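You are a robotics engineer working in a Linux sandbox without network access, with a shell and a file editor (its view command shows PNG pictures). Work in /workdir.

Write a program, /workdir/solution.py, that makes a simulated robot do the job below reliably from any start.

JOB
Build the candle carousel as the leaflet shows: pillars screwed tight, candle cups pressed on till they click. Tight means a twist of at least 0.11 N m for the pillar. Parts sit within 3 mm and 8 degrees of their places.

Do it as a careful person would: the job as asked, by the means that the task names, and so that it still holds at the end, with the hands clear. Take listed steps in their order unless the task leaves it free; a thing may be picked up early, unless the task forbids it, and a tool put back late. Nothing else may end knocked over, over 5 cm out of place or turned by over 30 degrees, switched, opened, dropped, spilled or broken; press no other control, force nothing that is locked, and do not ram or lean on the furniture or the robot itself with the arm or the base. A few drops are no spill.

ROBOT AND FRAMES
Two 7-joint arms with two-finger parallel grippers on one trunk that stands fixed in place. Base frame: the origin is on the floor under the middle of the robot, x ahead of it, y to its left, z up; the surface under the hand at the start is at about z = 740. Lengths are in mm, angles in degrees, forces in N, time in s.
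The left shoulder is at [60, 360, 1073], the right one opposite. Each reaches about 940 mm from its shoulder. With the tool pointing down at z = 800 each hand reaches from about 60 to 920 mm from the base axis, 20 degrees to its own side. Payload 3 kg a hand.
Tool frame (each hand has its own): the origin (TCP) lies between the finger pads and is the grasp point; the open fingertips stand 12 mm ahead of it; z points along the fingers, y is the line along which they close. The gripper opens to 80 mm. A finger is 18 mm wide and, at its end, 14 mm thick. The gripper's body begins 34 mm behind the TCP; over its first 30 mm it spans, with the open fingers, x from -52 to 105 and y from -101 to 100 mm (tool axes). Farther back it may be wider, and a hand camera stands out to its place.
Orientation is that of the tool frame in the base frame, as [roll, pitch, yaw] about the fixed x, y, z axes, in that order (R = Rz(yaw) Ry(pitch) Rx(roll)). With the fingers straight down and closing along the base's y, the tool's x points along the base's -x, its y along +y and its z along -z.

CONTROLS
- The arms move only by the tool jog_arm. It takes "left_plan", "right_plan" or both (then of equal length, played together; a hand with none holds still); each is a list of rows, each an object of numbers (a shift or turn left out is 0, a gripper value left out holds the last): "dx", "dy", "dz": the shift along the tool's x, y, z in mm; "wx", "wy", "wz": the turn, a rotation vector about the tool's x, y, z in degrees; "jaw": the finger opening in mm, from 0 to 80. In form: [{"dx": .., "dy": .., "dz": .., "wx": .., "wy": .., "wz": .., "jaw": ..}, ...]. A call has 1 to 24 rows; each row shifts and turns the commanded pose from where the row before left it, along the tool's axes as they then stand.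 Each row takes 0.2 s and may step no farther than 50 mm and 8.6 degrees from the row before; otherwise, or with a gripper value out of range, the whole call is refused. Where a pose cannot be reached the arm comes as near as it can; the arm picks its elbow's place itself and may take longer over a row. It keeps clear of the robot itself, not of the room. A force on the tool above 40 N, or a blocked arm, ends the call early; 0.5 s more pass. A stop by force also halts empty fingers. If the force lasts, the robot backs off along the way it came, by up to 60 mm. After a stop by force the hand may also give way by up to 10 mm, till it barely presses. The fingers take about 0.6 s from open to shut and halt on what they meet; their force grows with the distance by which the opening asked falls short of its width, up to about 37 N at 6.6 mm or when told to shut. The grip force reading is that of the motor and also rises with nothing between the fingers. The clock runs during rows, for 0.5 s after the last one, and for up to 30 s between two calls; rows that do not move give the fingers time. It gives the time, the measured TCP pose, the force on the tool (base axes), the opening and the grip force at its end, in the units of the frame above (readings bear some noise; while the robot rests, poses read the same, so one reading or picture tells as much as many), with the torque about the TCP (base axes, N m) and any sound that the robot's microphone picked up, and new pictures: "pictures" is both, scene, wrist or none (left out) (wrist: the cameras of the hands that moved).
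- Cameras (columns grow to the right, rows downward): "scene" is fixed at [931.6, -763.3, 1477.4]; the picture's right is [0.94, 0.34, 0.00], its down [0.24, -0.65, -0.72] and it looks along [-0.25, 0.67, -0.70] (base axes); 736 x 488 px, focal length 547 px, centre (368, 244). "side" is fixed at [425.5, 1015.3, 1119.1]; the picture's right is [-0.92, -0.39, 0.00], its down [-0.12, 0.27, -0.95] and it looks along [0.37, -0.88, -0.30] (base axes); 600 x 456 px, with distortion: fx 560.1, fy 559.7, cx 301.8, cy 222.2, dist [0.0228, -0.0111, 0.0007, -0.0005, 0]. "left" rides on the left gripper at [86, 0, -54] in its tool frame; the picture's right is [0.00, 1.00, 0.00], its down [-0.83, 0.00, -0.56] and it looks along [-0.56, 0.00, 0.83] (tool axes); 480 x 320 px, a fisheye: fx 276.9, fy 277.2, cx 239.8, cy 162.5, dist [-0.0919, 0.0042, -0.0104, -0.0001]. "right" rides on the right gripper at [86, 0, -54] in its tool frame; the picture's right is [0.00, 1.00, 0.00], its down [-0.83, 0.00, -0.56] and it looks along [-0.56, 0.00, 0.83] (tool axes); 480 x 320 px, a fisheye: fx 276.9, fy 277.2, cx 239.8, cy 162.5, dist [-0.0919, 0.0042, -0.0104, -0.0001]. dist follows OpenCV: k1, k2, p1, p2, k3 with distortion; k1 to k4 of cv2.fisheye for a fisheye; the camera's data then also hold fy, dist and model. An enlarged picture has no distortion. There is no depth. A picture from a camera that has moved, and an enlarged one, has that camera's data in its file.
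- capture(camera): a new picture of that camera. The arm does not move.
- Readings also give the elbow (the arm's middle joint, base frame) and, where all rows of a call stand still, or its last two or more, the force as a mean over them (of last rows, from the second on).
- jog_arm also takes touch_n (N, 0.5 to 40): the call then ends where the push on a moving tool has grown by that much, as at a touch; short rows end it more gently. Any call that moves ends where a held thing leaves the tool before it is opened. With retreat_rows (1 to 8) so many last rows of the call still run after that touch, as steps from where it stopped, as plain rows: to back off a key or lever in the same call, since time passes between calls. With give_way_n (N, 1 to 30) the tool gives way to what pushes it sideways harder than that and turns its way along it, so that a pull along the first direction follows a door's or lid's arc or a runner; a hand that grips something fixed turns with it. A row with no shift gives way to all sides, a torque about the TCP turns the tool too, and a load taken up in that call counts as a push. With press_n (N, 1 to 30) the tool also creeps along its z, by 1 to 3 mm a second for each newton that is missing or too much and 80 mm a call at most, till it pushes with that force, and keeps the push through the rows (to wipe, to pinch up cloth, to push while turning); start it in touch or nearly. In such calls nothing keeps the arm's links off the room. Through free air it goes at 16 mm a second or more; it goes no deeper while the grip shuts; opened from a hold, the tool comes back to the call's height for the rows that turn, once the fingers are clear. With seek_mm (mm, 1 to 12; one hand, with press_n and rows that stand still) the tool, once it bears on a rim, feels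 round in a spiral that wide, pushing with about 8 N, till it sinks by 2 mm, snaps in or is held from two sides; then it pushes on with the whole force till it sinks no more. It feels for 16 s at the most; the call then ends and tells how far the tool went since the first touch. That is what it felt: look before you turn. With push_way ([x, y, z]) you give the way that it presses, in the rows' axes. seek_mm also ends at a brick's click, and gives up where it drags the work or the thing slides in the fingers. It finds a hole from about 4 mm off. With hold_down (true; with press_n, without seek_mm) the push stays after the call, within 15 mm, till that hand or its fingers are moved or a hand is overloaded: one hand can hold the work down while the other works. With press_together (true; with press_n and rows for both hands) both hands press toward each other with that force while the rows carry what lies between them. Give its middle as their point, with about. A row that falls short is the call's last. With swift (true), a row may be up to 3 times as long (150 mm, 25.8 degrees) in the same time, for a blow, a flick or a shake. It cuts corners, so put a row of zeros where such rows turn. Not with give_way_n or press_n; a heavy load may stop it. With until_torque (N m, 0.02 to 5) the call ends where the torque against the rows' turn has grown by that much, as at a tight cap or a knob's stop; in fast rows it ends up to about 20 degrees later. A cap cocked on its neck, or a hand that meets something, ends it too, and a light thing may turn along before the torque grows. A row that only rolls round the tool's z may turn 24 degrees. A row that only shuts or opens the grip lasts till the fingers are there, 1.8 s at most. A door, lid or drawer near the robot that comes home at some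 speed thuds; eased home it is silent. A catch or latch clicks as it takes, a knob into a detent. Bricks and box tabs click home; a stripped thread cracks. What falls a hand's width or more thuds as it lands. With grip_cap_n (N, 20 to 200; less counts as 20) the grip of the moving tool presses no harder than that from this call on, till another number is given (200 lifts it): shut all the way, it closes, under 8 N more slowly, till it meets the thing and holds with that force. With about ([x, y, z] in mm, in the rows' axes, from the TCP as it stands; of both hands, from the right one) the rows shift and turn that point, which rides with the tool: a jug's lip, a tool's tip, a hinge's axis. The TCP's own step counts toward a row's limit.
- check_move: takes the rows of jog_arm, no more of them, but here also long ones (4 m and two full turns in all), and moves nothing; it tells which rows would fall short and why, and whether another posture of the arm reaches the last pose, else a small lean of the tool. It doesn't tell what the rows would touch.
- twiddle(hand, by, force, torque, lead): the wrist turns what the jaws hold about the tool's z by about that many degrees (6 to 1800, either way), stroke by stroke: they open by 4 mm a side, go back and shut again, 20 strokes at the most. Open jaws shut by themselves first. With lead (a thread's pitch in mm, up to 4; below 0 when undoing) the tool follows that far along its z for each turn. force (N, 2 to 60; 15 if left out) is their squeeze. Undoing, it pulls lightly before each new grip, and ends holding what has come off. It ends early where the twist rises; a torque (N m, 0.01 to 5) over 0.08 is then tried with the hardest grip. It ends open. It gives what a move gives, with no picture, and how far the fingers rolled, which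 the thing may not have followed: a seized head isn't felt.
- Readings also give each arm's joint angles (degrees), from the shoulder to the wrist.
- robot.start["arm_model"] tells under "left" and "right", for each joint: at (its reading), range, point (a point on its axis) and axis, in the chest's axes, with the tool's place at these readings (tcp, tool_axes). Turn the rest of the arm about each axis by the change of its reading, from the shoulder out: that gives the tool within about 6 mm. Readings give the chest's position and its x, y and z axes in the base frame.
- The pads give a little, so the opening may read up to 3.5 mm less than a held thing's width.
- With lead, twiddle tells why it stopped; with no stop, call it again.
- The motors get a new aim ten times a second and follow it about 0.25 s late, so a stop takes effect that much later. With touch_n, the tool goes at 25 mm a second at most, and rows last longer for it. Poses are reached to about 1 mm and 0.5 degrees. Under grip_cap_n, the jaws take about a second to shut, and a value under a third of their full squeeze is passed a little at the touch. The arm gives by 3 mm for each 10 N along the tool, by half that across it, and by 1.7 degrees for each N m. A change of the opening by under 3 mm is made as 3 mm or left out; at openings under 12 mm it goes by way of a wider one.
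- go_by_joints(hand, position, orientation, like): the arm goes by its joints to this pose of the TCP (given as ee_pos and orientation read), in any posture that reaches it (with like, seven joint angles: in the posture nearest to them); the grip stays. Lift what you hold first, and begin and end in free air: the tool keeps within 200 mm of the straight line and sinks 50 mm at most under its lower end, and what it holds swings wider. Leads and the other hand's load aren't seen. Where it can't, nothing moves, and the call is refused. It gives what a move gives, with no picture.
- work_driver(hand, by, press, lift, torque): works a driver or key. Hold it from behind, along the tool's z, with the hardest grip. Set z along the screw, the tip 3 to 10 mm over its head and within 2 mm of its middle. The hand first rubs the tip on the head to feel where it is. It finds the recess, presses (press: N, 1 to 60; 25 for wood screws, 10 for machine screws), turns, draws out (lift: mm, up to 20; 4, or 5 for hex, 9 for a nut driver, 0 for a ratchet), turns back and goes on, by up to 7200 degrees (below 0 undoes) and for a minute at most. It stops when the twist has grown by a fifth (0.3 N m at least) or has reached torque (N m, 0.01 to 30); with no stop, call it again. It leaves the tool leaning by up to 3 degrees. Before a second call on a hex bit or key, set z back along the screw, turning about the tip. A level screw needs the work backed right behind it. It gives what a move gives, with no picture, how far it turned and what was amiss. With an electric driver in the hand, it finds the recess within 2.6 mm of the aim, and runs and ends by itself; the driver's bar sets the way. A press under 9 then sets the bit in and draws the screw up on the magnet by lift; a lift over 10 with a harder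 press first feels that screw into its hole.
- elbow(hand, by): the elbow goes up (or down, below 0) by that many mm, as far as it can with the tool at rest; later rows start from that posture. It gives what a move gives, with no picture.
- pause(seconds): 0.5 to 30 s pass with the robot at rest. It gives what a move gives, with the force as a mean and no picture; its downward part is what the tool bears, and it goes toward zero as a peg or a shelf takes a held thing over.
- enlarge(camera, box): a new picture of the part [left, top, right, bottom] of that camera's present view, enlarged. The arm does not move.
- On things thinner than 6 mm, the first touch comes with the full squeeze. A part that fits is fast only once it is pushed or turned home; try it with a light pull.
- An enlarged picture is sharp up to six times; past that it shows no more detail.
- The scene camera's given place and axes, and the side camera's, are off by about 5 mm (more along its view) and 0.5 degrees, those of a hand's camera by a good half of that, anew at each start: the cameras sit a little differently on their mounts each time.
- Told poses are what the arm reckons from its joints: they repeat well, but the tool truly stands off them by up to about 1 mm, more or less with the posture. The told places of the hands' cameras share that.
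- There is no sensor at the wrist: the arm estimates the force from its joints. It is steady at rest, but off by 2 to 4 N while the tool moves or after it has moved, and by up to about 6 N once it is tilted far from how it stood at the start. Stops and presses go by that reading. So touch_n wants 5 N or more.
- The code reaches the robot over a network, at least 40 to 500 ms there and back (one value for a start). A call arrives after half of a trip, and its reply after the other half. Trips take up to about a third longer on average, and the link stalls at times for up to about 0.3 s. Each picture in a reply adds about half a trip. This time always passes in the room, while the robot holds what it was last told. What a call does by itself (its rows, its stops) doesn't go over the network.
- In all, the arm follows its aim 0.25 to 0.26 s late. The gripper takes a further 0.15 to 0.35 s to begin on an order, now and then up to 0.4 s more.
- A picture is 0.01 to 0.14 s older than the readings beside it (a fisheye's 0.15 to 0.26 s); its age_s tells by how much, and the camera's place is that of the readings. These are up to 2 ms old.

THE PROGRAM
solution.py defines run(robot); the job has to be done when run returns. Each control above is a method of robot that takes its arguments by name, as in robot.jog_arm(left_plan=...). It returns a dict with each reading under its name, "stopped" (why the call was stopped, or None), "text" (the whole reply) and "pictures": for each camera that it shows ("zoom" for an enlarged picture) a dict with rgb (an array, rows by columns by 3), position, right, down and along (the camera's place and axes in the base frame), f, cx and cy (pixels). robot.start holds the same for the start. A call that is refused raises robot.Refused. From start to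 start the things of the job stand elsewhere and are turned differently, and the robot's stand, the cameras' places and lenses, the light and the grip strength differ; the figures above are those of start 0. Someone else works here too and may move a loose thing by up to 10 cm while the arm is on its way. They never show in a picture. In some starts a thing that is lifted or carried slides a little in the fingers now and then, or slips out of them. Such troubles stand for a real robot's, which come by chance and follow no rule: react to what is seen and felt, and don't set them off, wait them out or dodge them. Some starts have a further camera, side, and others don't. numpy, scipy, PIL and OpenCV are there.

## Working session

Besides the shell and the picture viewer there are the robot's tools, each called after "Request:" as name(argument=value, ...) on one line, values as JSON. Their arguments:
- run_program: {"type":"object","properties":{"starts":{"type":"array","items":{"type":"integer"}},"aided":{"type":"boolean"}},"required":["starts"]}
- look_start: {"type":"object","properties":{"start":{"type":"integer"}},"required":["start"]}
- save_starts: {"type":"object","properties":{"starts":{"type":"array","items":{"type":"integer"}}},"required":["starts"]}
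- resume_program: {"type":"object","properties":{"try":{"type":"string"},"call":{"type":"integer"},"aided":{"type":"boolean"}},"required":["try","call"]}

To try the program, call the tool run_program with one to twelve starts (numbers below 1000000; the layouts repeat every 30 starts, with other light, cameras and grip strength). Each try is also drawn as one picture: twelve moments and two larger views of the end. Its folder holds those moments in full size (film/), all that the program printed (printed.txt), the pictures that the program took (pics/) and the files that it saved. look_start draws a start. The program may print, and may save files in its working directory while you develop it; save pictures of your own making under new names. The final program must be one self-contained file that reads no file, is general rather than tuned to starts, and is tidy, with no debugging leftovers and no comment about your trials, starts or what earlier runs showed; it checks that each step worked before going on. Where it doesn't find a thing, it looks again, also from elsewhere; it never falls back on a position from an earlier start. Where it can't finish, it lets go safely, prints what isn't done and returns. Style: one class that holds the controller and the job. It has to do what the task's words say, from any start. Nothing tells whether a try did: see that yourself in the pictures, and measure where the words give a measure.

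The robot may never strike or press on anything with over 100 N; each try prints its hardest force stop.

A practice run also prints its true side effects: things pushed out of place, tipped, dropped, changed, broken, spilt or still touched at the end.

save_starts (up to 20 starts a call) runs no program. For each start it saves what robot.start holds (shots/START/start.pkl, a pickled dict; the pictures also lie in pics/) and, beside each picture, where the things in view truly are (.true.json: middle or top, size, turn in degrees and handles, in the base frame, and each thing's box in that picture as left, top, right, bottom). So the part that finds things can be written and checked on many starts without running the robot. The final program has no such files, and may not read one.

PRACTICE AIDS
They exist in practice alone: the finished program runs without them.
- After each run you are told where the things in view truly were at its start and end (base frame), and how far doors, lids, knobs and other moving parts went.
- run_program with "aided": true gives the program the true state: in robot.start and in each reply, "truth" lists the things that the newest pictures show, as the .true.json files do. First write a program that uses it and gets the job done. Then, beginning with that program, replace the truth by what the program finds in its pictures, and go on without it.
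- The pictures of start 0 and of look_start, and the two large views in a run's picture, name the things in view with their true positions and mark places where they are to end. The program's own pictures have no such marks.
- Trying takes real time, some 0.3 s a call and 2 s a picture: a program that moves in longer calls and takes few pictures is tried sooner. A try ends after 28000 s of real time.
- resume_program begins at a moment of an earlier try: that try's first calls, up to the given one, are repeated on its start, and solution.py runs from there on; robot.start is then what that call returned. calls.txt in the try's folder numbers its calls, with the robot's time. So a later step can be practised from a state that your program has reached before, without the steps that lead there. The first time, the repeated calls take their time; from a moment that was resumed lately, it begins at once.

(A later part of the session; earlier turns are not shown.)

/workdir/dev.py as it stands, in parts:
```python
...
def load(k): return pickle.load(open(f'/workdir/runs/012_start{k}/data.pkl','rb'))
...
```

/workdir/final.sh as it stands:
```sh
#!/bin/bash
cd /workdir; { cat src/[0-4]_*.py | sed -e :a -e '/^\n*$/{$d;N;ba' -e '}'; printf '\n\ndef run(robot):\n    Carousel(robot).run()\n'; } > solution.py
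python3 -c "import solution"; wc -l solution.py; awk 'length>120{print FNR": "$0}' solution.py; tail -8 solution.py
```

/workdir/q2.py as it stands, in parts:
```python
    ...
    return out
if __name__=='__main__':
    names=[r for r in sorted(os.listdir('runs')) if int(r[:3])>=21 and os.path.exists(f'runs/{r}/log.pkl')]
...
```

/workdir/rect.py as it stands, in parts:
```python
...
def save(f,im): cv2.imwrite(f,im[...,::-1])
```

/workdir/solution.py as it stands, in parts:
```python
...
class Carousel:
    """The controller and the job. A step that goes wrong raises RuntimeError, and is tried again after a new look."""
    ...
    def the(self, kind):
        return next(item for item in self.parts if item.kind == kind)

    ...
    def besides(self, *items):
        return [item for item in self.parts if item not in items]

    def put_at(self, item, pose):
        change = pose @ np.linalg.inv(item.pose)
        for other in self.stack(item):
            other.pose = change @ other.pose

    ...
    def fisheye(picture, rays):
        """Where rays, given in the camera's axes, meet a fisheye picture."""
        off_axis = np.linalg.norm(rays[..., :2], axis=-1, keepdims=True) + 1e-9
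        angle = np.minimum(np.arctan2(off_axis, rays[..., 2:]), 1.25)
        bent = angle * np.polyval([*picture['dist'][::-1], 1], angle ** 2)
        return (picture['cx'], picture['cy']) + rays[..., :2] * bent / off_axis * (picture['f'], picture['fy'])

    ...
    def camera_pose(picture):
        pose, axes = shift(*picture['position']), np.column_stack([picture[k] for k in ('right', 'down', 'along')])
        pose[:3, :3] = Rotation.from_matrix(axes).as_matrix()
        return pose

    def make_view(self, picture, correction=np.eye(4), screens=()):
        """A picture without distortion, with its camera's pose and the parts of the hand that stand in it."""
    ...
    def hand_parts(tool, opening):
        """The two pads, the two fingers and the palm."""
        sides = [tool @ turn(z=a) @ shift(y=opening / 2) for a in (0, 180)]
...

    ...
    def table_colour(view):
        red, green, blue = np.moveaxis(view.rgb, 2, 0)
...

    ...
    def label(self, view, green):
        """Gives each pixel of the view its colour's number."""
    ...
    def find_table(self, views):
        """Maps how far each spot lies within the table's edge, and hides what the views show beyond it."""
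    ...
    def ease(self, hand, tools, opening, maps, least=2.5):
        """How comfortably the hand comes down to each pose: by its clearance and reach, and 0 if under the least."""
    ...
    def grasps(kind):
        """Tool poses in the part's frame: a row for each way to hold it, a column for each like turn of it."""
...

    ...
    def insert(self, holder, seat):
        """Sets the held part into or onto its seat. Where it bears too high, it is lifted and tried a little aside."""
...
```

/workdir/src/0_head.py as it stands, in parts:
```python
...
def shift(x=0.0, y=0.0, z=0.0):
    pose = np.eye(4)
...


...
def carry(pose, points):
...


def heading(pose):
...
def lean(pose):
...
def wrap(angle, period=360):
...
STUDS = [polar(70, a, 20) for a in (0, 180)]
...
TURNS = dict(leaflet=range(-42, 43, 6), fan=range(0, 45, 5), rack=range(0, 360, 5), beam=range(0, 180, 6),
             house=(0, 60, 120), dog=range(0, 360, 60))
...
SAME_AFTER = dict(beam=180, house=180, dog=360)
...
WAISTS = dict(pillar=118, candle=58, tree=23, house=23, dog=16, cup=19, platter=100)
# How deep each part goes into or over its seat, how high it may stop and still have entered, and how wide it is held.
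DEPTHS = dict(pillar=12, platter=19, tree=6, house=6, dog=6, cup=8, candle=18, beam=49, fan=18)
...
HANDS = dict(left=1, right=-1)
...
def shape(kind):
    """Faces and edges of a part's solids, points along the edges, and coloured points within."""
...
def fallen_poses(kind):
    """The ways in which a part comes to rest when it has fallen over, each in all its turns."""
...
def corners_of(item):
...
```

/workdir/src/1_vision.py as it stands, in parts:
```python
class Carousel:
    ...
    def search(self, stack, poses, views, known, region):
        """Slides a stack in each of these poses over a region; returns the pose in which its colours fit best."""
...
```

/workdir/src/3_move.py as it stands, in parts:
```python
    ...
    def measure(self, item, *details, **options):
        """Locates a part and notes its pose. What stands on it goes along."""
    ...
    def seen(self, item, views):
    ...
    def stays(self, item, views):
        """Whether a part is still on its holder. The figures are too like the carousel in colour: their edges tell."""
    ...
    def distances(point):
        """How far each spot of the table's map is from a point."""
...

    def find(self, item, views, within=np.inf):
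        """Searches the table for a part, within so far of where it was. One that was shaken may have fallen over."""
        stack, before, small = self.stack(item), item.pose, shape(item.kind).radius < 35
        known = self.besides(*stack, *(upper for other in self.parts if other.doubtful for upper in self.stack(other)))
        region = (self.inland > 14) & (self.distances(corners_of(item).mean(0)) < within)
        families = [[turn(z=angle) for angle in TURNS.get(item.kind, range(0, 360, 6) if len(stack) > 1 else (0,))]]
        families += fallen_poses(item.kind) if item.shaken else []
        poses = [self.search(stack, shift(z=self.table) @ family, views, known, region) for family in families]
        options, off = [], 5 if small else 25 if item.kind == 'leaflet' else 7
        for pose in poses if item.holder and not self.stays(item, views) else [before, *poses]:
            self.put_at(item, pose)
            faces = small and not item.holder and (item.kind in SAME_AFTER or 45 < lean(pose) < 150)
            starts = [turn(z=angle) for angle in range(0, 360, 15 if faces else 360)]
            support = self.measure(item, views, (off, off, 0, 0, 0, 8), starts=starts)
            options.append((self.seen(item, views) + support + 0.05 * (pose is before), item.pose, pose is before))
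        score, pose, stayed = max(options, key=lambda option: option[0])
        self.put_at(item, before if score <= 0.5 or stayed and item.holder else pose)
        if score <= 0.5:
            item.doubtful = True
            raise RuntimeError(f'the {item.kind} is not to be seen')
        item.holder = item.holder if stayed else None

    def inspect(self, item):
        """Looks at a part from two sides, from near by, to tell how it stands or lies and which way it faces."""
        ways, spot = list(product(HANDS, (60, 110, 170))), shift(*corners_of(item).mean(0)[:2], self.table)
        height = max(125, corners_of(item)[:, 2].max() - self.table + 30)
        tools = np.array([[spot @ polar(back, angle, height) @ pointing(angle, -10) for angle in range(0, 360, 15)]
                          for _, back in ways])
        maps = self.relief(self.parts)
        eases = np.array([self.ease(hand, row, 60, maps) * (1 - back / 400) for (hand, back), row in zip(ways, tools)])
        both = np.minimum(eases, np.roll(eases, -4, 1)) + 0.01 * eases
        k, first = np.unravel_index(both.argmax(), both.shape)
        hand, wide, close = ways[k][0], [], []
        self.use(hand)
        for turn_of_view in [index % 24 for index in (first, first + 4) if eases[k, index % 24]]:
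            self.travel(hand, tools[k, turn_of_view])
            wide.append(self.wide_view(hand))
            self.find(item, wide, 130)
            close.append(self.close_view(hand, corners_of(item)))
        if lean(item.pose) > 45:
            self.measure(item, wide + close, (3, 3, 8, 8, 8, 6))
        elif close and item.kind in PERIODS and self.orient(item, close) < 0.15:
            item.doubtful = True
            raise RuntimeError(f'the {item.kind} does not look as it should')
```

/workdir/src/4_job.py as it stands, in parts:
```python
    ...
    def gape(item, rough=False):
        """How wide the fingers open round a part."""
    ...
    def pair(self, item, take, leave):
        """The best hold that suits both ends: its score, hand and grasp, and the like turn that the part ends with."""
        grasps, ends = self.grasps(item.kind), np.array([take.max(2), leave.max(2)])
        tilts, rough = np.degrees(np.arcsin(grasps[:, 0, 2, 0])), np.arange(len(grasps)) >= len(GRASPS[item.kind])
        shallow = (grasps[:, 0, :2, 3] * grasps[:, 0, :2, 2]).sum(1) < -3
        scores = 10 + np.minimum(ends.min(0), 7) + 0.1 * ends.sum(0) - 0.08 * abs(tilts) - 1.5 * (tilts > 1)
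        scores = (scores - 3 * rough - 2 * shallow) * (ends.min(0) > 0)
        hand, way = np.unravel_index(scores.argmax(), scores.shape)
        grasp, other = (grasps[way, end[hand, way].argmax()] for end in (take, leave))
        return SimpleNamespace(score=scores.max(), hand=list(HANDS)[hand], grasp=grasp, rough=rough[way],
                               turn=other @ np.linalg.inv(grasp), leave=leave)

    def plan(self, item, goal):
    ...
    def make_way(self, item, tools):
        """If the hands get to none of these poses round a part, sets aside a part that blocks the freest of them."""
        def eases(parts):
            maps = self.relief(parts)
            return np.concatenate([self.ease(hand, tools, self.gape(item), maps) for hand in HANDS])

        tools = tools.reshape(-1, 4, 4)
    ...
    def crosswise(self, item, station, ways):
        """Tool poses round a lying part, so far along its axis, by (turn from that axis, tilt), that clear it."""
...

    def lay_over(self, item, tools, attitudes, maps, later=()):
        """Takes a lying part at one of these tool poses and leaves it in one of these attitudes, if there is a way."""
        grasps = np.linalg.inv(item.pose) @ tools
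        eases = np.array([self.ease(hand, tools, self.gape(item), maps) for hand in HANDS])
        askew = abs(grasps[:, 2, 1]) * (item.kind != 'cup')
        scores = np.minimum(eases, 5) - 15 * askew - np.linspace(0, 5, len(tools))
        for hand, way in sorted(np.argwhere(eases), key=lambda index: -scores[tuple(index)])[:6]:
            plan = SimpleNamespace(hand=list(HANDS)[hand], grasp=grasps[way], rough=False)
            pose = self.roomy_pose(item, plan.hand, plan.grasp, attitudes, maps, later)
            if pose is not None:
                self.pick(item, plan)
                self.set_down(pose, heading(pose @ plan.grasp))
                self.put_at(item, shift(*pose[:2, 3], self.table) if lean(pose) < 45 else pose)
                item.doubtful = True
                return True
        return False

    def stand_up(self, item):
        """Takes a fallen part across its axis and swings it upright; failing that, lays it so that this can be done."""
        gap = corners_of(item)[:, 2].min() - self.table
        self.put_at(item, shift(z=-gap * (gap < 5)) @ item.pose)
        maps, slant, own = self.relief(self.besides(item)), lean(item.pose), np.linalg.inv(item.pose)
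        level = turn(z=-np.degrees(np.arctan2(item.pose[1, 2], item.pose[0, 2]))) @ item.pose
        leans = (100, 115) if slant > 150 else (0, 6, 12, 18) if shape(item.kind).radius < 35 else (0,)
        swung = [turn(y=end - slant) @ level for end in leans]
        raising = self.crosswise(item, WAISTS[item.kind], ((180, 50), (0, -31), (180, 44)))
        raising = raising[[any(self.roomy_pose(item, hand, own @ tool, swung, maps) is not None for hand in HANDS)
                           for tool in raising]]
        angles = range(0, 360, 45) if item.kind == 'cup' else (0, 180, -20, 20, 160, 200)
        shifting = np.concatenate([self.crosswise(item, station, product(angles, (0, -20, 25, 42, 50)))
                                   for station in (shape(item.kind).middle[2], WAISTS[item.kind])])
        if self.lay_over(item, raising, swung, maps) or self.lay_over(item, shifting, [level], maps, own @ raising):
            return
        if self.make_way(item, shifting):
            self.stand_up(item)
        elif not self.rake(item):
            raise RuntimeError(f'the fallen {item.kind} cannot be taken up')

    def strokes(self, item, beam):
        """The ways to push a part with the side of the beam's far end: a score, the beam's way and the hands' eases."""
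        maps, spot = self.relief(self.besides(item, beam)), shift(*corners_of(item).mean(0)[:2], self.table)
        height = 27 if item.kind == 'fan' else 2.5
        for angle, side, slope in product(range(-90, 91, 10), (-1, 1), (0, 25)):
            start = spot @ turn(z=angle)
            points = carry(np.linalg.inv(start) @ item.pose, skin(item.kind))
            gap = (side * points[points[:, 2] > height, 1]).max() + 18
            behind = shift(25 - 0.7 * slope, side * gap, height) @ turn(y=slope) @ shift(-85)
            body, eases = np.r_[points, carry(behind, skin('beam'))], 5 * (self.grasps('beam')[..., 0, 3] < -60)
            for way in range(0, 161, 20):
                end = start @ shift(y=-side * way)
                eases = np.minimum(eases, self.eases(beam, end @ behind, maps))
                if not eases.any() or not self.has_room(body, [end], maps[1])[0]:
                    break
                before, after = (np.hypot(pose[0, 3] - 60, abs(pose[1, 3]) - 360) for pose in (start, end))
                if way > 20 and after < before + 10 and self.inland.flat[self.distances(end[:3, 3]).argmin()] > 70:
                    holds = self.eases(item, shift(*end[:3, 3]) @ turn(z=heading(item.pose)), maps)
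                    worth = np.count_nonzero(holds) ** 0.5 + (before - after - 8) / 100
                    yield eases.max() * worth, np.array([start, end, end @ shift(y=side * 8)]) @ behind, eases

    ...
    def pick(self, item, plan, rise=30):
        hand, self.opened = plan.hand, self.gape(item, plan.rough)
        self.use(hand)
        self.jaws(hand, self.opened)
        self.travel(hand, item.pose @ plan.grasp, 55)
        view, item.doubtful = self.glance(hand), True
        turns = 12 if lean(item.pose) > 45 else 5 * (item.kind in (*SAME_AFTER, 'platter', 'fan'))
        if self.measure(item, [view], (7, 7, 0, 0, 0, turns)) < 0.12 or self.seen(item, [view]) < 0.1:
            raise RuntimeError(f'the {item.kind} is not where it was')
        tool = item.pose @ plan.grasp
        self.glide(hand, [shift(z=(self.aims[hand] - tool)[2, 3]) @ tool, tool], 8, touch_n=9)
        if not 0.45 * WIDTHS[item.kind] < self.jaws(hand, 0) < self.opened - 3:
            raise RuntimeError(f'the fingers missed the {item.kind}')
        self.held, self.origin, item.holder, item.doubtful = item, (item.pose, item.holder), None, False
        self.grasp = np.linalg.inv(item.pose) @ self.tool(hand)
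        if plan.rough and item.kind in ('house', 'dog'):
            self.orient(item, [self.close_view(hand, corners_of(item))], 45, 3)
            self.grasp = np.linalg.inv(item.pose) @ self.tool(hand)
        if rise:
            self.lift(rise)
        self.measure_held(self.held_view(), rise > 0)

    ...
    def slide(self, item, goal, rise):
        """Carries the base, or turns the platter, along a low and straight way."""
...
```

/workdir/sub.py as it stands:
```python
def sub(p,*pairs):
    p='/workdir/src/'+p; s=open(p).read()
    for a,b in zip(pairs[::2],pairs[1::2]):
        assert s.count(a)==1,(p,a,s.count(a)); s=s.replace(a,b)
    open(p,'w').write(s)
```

```bash
cd /workdir; python3 - <<'E'
from PIL import Image
P='/workdir/runs/041_start319/pics/'
ims=[Image.open(P+f+'.png').convert('RGB') for f in ('236_zoom','240_zoom','242_zoom')]
M=Image.new('RGB',(1280,640))
for k,i in enumerate(ims): M.paste(i.resize((320,320)),(320*k,0))
M.paste(Image.open(P+'239_left.png').convert('RGB').crop((80,0,400,320)),(960,0))
import json,numpy as np,sys
sys.path.insert(0,'/workdir')
from solution import Carousel as C
for k,f in enumerate(('246_left','250_right','253_left','256_right')):
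    j=json.load(open(P+f+'.json')); T=C.camera_pose(j); u,v=C.fisheye(j,((np.array([650,0,790.])-T[:3,3])@T[:3,:3])[None])[0]
    M.paste(Image.open(P+f+'.png').convert('RGB').crop((int(u-64),int(v-64),int(u+64),int(v+64))).resize((320,320),Image.LANCZOS),(320*k,320))
M.save('/workdir/pics/m1.png')
E
```

```text
(no output)
```

View /workdir/pics/m1.png

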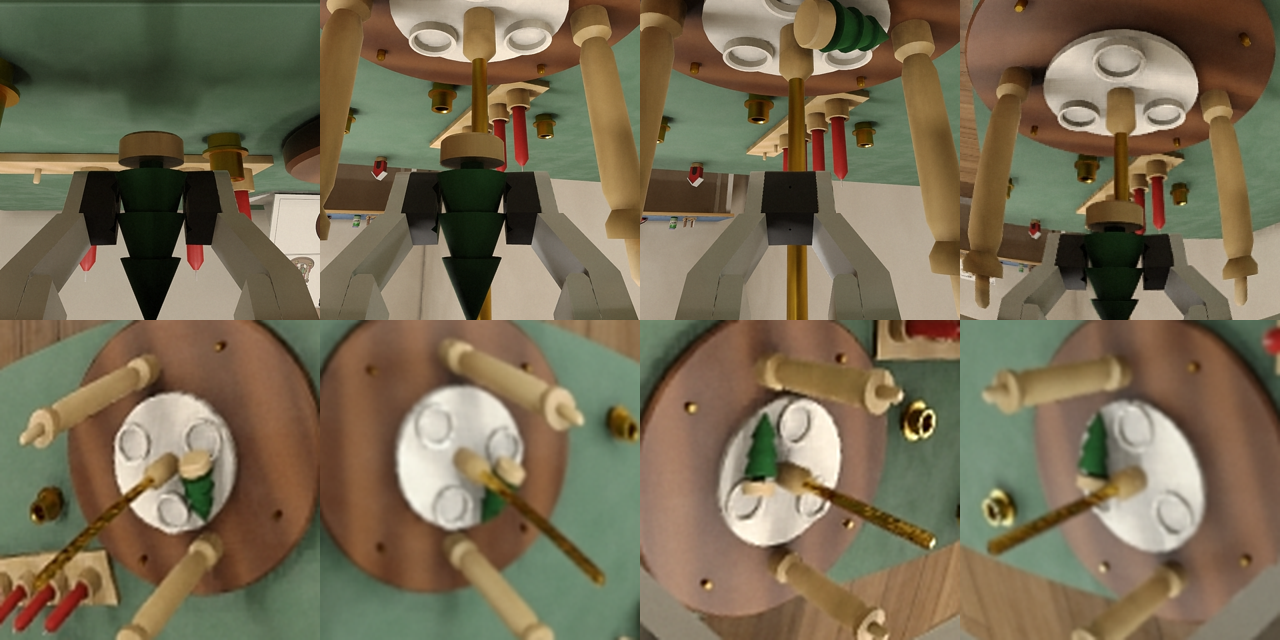

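```bash
cd /workdir; python3 - <<'E'
import glob,re,numpy as np
n=0;runs=0;over=[]
for f in sorted(glob.glob('runs/*/printed.txt')):
    L=open(f).read().split('\n'); base=None; kind=None
    if sum('===== fan' in l for l in L): runs+=1
    for l in L:
        m=re.search(r'fit base .*?\(([-\d.]+) ([-\d.]+)',l)
        if m: base=np.array([float(m[1]),float(m[2])])
        if 'PICK' in l: kind=l.split()[3]
        if 'held thing left' in l and l.startswith('   #') and base is not None:
            p=np.array(eval(re.search(r'\[[-\d., ]+\]',l)[0])); n+=1
            if np.linalg.norm(p[:2]-base)<125: over.append((f[5:-12],kind,round(np.linalg.norm(p[:2]-base)),p[2]))
print(runs,'runs',n,'slips',over)
E
grep -n "shaken" src/*.py | cut -c1-170
```

```text
43 runs 13 slips []
src/0_head.py:251:                           fast=False, doubtful=False, shaken=False)
src/3_move.py:201:                item.shaken = item.kind in WAISTS and item.pose[2, 3] > 0 and len(self.stack(item)) == 1
src/3_move.py:210:            if item.shaken and not item.holder:
src/3_move.py:212:            item.shaken = False
src/3_move.py:221:        """Searches the table for a part, within so far of where it was. One that was shaken may have fallen over."""
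src/3_move.py:226:        families += fallen_poses(item.kind) if item.shaken else []
src/9_dev.py:100:        c=Dev.__new__(Dev); c.__dict__.update(pickle.loads(zlib.decompress(base64.b64decode(STATE)))); c.robot=Proxy(robot,CALL); c.reading=dict(robot.st
```

```bash
cd /workdir; python3 - <<'E'
from sub import sub
sub('0_head.py', '''# How deep each part goes''', '''# The radius and the height of the carousel's tops, on which a dropped part may land.
DECKS = dict(base=(110, 20), platter=(50, 6))
# How deep each part goes''')
s=open('src/3_move.py').read()
a=s.index('    def find(self, item, views'); b=s.index('    def inspect(self, item)')
new='''    def best_pose(self, item, views, poses):
        """Measures a part from each of these poses; returns the best score, that pose and where it began."""
        before, small, options = item.pose, shape(item.kind).radius < 35, []
        off = 5 if small else 25 if item.kind == 'leaflet' else 7
        for pose in poses:
            self.put_at(item, pose)
            faces = small and not item.holder and (item.kind in SAME_AFTER or 45 < lean(pose) < 150)
            starts = [turn(z=angle) for angle in range(0, 360, 15 if faces else 360)]
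            support = self.measure(item, views, (off, off, 0, 0, 0, 8), starts=starts)
            options.append((self.seen(item, views) + support + 0.05 * (pose is before), item.pose, pose is before))
        self.put_at(item, before)
        return max(options, key=lambda option: option[0])

    def find(self, item, views, within=np.inf):
        """Searches the table for a part, within so far of where it was.

        One that was shaken may have fallen over, and may have landed on the carousel.
        """
        stack = self.stack(item)
        known = self.besides(*stack, *(upper for other in self.parts if other.doubtful for upper in self.stack(other)))
        region = (self.inland > 14) & (self.distances(corners_of(item).mean(0)) < within)
        families = [[turn(z=angle) for angle in TURNS.get(item.kind, range(0, 360, 6) if len(stack) > 1 else (0,))]]
        families += fallen_poses(item.kind) if item.shaken else []
        poses = [] if item.holder and not self.stays(item, views) else [item.pose]
        poses += [self.search(stack, shift(z=self.table) @ family, views, known, region) for family in families]
        score, pose, stayed = self.best_pose(item, views, poses)
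        if score <= 0.5 and item.shaken:
            decks = [other for other in self.stack(self.the('base')) if other.kind in DECKS and other is not item]
            known = [other for other in known if other not in decks]
            poses = [self.search(stack, shift(z=deck.pose[2, 3] + DECKS[deck.kind][1]) @ family, views, known,
                                 self.distances(deck.pose[:3, 3]) < DECKS[deck.kind][0])
                     for deck in decks for family in families]
            score, pose, stayed = self.best_pose(item, views, poses)
            score -= 0.2
        if score <= 0.5:
            item.doubtful = True
            raise RuntimeError(f'the {item.kind} is not to be seen')
        if not (stayed and item.holder):
            self.put_at(item, pose)
            item.holder = None

'''
open('src/3_move.py','w').write(s[:a]+new+s[b:])
sub('4_job.py', '''rough=rough[way],
                               turn=other @ np.linalg.inv(grasp), leave=leave)''', '''rough=rough[way],
                               opening=self.gape(item, rough[way]), turn=other @ np.linalg.inv(grasp), leave=leave)''',
'hand, self.opened = plan.hand, self.gape(item, plan.rough)', 'hand, self.opened = plan.hand, plan.opening',
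'''    def lay_over(self, item, tools, attitudes, maps, later=()):''', '''    def lay_over(self, item, tools, opening, attitudes, maps, later=()):''',
'''self.ease(hand, tools, self.gape(item), maps) for hand in HANDS])
        askew''', '''self.ease(hand, tools, opening, maps) for hand in HANDS])
        askew''',
'grasp=grasps[way], rough=False)', 'grasp=grasps[way], rough=False, opening=opening)',
'''        if self.lay_over(item, raising, swung, maps) or self.lay_over(item, shifting, [level], maps, own @ raising):
            return
        if self.make_way(item, shifting):
''', '''        if (self.lay_over(item, raising, self.gape(item), swung, maps)
                or self.lay_over(item, shifting, self.gape(item), [level], maps, own @ raising)
                or gap > 15 and self.fish(item, level, maps)):
            return
        if self.make_way(item, shifting):
''',
'''    def strokes(self, item, beam):''', '''    def fish(self, item, attitude, maps):
        """Takes a part off the carousel in any way that the hand gets to it, or turns it out from among the pillars."""
        form, platter = shape(item.kind), self.the('platter')
        ways = list(product(range(0, 360, 10), (0, -20, -35, 35)))
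        tools = self.crosswise(item, form.middle[2], ways)
        tools = np.concatenate([shift(z=z) @ tools for z in (2, 5, 8)])
        across = np.array([carry(np.linalg.inv(tool) @ item.pose, form.corners)[:, 1] for tool in tools])
        tools = tools @ [shift(y=y) for y in (across.min(1) + across.max(1)) / 2]
        for opening in range(32, 81, 8):
            if self.lay_over(item, tools[np.ptp(across, axis=1) < opening - 7], opening, [attitude], maps):
                return True
        x, y, _ = carry(np.linalg.inv(self.the('base').pose) @ item.pose, form.middle)
        angle = wrap((90, 70, 110)[self.surveys % 3] - np.degrees(np.arctan2(y, x)), 180)
        item.doubtful = True
        return platter.holder and np.hypot(x, y) < 50 and self.slide(platter, platter.pose @ turn(z=angle), 0)

    def strokes(self, item, beam):''')
E
./final.sh | head -4
cat > q8.py <<'E'
import pickle,glob,json,time,sys,numpy as np
from types import SimpleNamespace as N
from PIL import Image
from solution import *
st=pickle.load(open('shots/19/start.pkl','rb'))
def scene():
    c=Carousel(N(start=st)); P=c.the
    def put(k,x,y,a,z=740): c.put_at(P(k),shift(x,y,z)@turn(z=a))
    put('base',646,-3,12); put('platter',647,-3,-156,764); P('platter').holder=P('base'); put('dog',885,112,5); put('house',638,-511,28); put('beam',765,555,167); put('fan',815,338,178)
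    put('rack',734.2,-237,-93); put('leaflet',1000,0,0)
    for p,s in zip([p for p in c.parts if p.kind=='pillar'],STUDS): p.pose=P('base').pose@s; p.holder=P('base'); p.fast=True
    for p,xy in zip([p for p in c.parts if p.kind=='cup'],((594,170),(816,-192),(666,-152),(600,-400))): p.pose=shift(*xy,740)
    return c
if __name__=='__main__':
    c=scene(); views=[]
    for f in ('246_left','250_right','253_left','256_right'):
        j=json.load(open(f'runs/041_start319/pics/{f}.json')); j['rgb']=np.array(Image.open(f'runs/041_start319/pics/{f}.png').convert('RGB')); h=f[4:]
        v=c.make_view(j,screens=c.hand_parts(c.camera_pose(j)@np.linalg.inv(c.mounts[h]),80)); c.greens.setdefault(h,c.table_colour(v)); views.append(c.label(v,c.greens[h]))
    c.find_table(views); t=c.the('tree'); t.pose=shift(568,-201,740); t.shaken=t.doubtful=True
    ob=c.best_pose
    def bp(*a):
        r=ob(*a); print('score %.2f'%r[0],carry(r[1],shape('tree').middle).round(1),lean(r[1])); return r
    c.best_pose=bp; t0=time.time(); c.find(t,views); print(time.time()-t0)
    c.pick=lambda item,plan,*a: print('pick',plan.hand,plan.opening,heading(item.pose@plan.grasp),np.degrees(np.arcsin((item.pose@plan.grasp)[2,0])),(item.pose@plan.grasp)[:3,3].round())
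    c.set_down=lambda *a: print('set')
    def sl(item,goal,rise):
        print('slide',wrap(heading(goal)-heading(item.pose))); t.pose=goal@np.linalg.inv(item.pose)@t.pose; c.put_at(item,goal); return True
    c.slide=sl
    for k in range(3):
        t0=time.time(); c.surveys=k; c.stand_up(t); print(time.time()-t0)
        if t.pose[2,3]<760: break
E
python3 q8.py
```

```text
1669 solution.py
                self.park(hand)
        undone = [f'place a {kind}' for kind, _, _ in self.empty_seats()]
        undone += ['tighten a pillar'] * len(self.slack_pillars())
score 0.34 [1175.   220.4  750.8] 95.0
score 0.40 [662.   28.  780.8] 95.0Traceback (most recent call last):
  File "/workdir/q8.py", line 23, in <module>
    c.best_pose=bp; t0=time.time(); c.find(t,views); print(time.time()-t0)
                                    ~~~~~~^^^^^^^^^
  File "/workdir/solution.py", line 932, in find
    raise RuntimeError(f'the {item.kind} is not to be seen')
RuntimeError: the tree is not to be seen
```

```bash
cd /workdir; ls; cat q8.py; diff -r src src_bak9 | head -200
```

```text
__pycache__
b1.py
b1s.py
b2.py
b3.py
b4.py
b5.py
cal.pkl
cams.py
cases.pkl
dev.py
e1.py
f0.txt
f1.txt
fake.py
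final.sh
final_v1.py
final_v2.py
final_v3.py
final_v4.py
hard.pkl
lay.py
lg.py
m_cup67.py
m_drop.py
m_e1.py
m_full.py
m_jam.py
m_part.py
m_rake.py
m_survey.py
m_until.py
mk.py
mont.py
ov.py
p.sh
pics
prof.out
q1.py
q2.py
q3.py
q3a.txt
q3b.txt
q4.py
q5.py
q6.py
q7.py
q8.py
r1.py
r2.py
r3.py
r4.py
r5.py
r6.py
rect.py
runs
shots
sm.sh
solution.py
src
src_bak1
src_bak2
src_bak3
src_bak4
src_bak5
src_bak6
src_bak7
src_bak8
src_bak9
st1.py
st2.py
start0
sub.py
t1.py
t10.py
t11.py
t12.py
t13.py
t14.py
t15.py
t16.py
t17.py
t18.py
t19.py
t2.py
t20.py
t21.py
t22.py
t23.py
t24.py
t25.py
t26.py
t3.py
t4.py
t4p.py
t5.py
t6.py
t7.py
t8.py
t9.py
v1.py
v10.py
v11.py
v2.py
v3.py
v4.py
v5.py
v6.py
v7.py
v8.py
v9.py
xlib.py
import pickle,glob,json,time,sys,numpy as np
from types import SimpleNamespace as N
from PIL import Image
from solution import *
st=pickle.load(open('shots/19/start.pkl','rb'))
def scene():
    c=Carousel(N(start=st)); P=c.the
    def put(k,x,y,a,z=740): c.put_at(P(k),shift(x,y,z)@turn(z=a))
    put('base',646,-3,12); put('platter',647,-3,-156,764); P('platter').holder=P('base'); put('dog',885,112,5); put('house',638,-511,28); put('beam',765,555,167); put('fan',815,338,178)
    put('rack',734.2,-237,-93); put('leaflet',1000,0,0)
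    for p,s in zip([p for p in c.parts if p.kind=='pillar'],STUDS): p.pose=P('base').pose@s; p.holder=P('base'); p.fast=True
    for p,xy in zip([p for p in c.parts if p.kind=='cup'],((594,170),(816,-192),(666,-152),(600,-400))): p.pose=shift(*xy,740)
    return c
if __name__=='__main__':
    c=scene(); views=[]
    for f in ('246_left','250_right','253_left','256_right'):
        j=json.load(open(f'runs/041_start319/pics/{f}.json')); j['rgb']=np.array(Image.open(f'runs/041_start319/pics/{f}.png').convert('RGB')); h=f[4:]
        v=c.make_view(j,screens=c.hand_parts(c.camera_pose(j)@np.linalg.inv(c.mounts[h]),80)); c.greens.setdefault(h,c.table_colour(v)); views.append(c.label(v,c.greens[h]))
    c.find_table(views); t=c.the('tree'); t.pose=shift(568,-201,740); t.shaken=t.doubtful=True
    ob=c.best_pose
    def bp(*a):
        r=ob(*a); print('score %.2f'%r[0],carry(r[1],shape('tree').middle).round(1),lean(r[1])); return r
    c.best_pose=bp; t0=time.time(); c.find(t,views); print(time.time()-t0)
    c.pick=lambda item,plan,*a: print('pick',plan.hand,plan.opening,heading(item.pose@plan.grasp),np.degrees(np.arcsin((item.pose@plan.grasp)[2,0])),(item.pose@plan.grasp)[:3,3].round())
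    c.set_down=lambda *a: print('set')
    def sl(item,goal,rise):
        print('slide',wrap(heading(goal)-heading(item.pose))); t.pose=goal@np.linalg.inv(item.pose)@t.pose; c.put_at(item,goal); return True
    c.slide=sl
    for k in range(3):
        t0=time.time(); c.surveys=k; c.stand_up(t); print(time.time()-t0)
        if t.pose[2,3]<760: break
diff -r src/0_head.py src_bak9/0_head.py
170,171d169
< # The radius and the height of the carousel's tops, on which a dropped part may land.
< DECKS = dict(base=(110, 20), platter=(50, 6))
diff -r src/3_move.py src_bak9/3_move.py
220,232d219
<     def best_pose(self, item, views, poses):
<         """Measures a part from each of these poses; returns the best score, that pose and where it began."""
<         before, small, options = item.pose, shape(item.kind).radius < 35, []
<         off = 5 if small else 25 if item.kind == 'leaflet' else 7
<         for pose in poses:
<             self.put_at(item, pose)
<             faces = small and not item.holder and (item.kind in SAME_AFTER or 45 < lean(pose) < 150)
<             starts = [turn(z=angle) for angle in range(0, 360, 15 if faces else 360)]
<             support = self.measure(item, views, (off, off, 0, 0, 0, 8), starts=starts)
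<             options.append((self.seen(item, views) + support + 0.05 * (pose is before), item.pose, pose is before))
<         self.put_at(item, before)
<         return max(options, key=lambda option: option[0])
< 
234,238c221,222
<         """Searches the table for a part, within so far of where it was.
< 
<         One that was shaken may have fallen over, and may have landed on the carousel.
<         """
<         stack = self.stack(item)
---
>         """Searches the table for a part, within so far of where it was. One that was shaken may have fallen over."""
>         stack, before, small = self.stack(item), item.pose, shape(item.kind).radius < 35
243,253c227,236
<         poses = [] if item.holder and not self.stays(item, views) else [item.pose]
<         poses += [self.search(stack, shift(z=self.table) @ family, views, known, region) for family in families]
<         score, pose, stayed = self.best_pose(item, views, poses)
<         if score <= 0.5 and item.shaken:
<             decks = [other for other in self.stack(self.the('base')) if other.kind in DECKS and other is not item]
<             known = [other for other in known if other not in decks]
<             poses = [self.search(stack, shift(z=deck.pose[2, 3] + DECKS[deck.kind][1]) @ family, views, known,
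<                                  self.distances(deck.pose[:3, 3]) < DECKS[deck.kind][0])
<                      for deck in decks for family in families]
<             score, pose, stayed = self.best_pose(item, views, poses)
<             score -= 0.2
---
>         poses = [self.search(stack, shift(z=self.table) @ family, views, known, region) for family in families]
>         options, off = [], 5 if small else 25 if item.kind == 'leaflet' else 7
>         for pose in poses if item.holder and not self.stays(item, views) else [before, *poses]:
>             self.put_at(item, pose)
>             faces = small and not item.holder and (item.kind in SAME_AFTER or 45 < lean(pose) < 150)
>             starts = [turn(z=angle) for angle in range(0, 360, 15 if faces else 360)]
>             support = self.measure(item, views, (off, off, 0, 0, 0, 8), starts=starts)
>             options.append((self.seen(item, views) + support + 0.05 * (pose is before), item.pose, pose is before))
>         score, pose, stayed = max(options, key=lambda option: option[0])
>         self.put_at(item, before if score <= 0.5 or stayed and item.holder else pose)
257,259c240
<         if not (stayed and item.holder):
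<             self.put_at(item, pose)
<             item.holder = None
---
>         item.holder = item.holder if stayed else None
diff -r src/4_job.py src_bak9/4_job.py
28c28
<                                opening=self.gape(item, rough[way]), turn=other @ np.linalg.inv(grasp), leave=leave)
---
>                                turn=other @ np.linalg.inv(grasp), leave=leave)
126c126
<     def lay_over(self, item, tools, opening, attitudes, maps, later=()):
---
>     def lay_over(self, item, tools, attitudes, maps, later=()):
129c129
<         eases = np.array([self.ease(hand, tools, opening, maps) for hand in HANDS])
---
>         eases = np.array([self.ease(hand, tools, self.gape(item), maps) for hand in HANDS])
133c133
<             plan = SimpleNamespace(hand=list(HANDS)[hand], grasp=grasps[way], rough=False, opening=opening)
---
>             plan = SimpleNamespace(hand=list(HANDS)[hand], grasp=grasps[way], rough=False)
157,159c157
<         if (self.lay_over(item, raising, self.gape(item), swung, maps)
<                 or self.lay_over(item, shifting, self.gape(item), [level], maps, own @ raising)
<                 or gap > 15 and self.fish(item, level, maps)):
---
>         if self.lay_over(item, raising, swung, maps) or self.lay_over(item, shifting, [level], maps, own @ raising):
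166,181d163
<     def fish(self, item, attitude, maps):
<         """Takes a part off the carousel in any way that the hand gets to it, or turns it out from among the pillars."""
<         form, platter = shape(item.kind), self.the('platter')
<         ways = list(product(range(0, 360, 10), (0, -20, -35, 35)))
<         tools = self.crosswise(item, form.middle[2], ways)
<         tools = np.concatenate([shift(z=z) @ tools for z in (2, 5, 8)])
<         across = np.array([carry(np.linalg.inv(tool) @ item.pose, form.corners)[:, 1] for tool in tools])
<         tools = tools @ [shift(y=y) for y in (across.min(1) + across.max(1)) / 2]
<         for opening in range(32, 81, 8):
<             if self.lay_over(item, tools[np.ptp(across, axis=1) < opening - 7], opening, [attitude], maps):
<                 return True
<         x, y, _ = carry(np.linalg.inv(self.the('base').pose) @ item.pose, form.middle)
<         angle = wrap((90, 70, 110)[self.surveys % 3] - np.degrees(np.arctan2(y, x)), 180)
<         item.doubtful = True
<         return platter.holder and np.hypot(x, y) < 50 and self.slide(platter, platter.pose @ turn(z=angle), 0)
< 
225c207
<         hand, self.opened = plan.hand, plan.opening
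---
>         hand, self.opened = plan.hand, self.gape(item, plan.rough)
```

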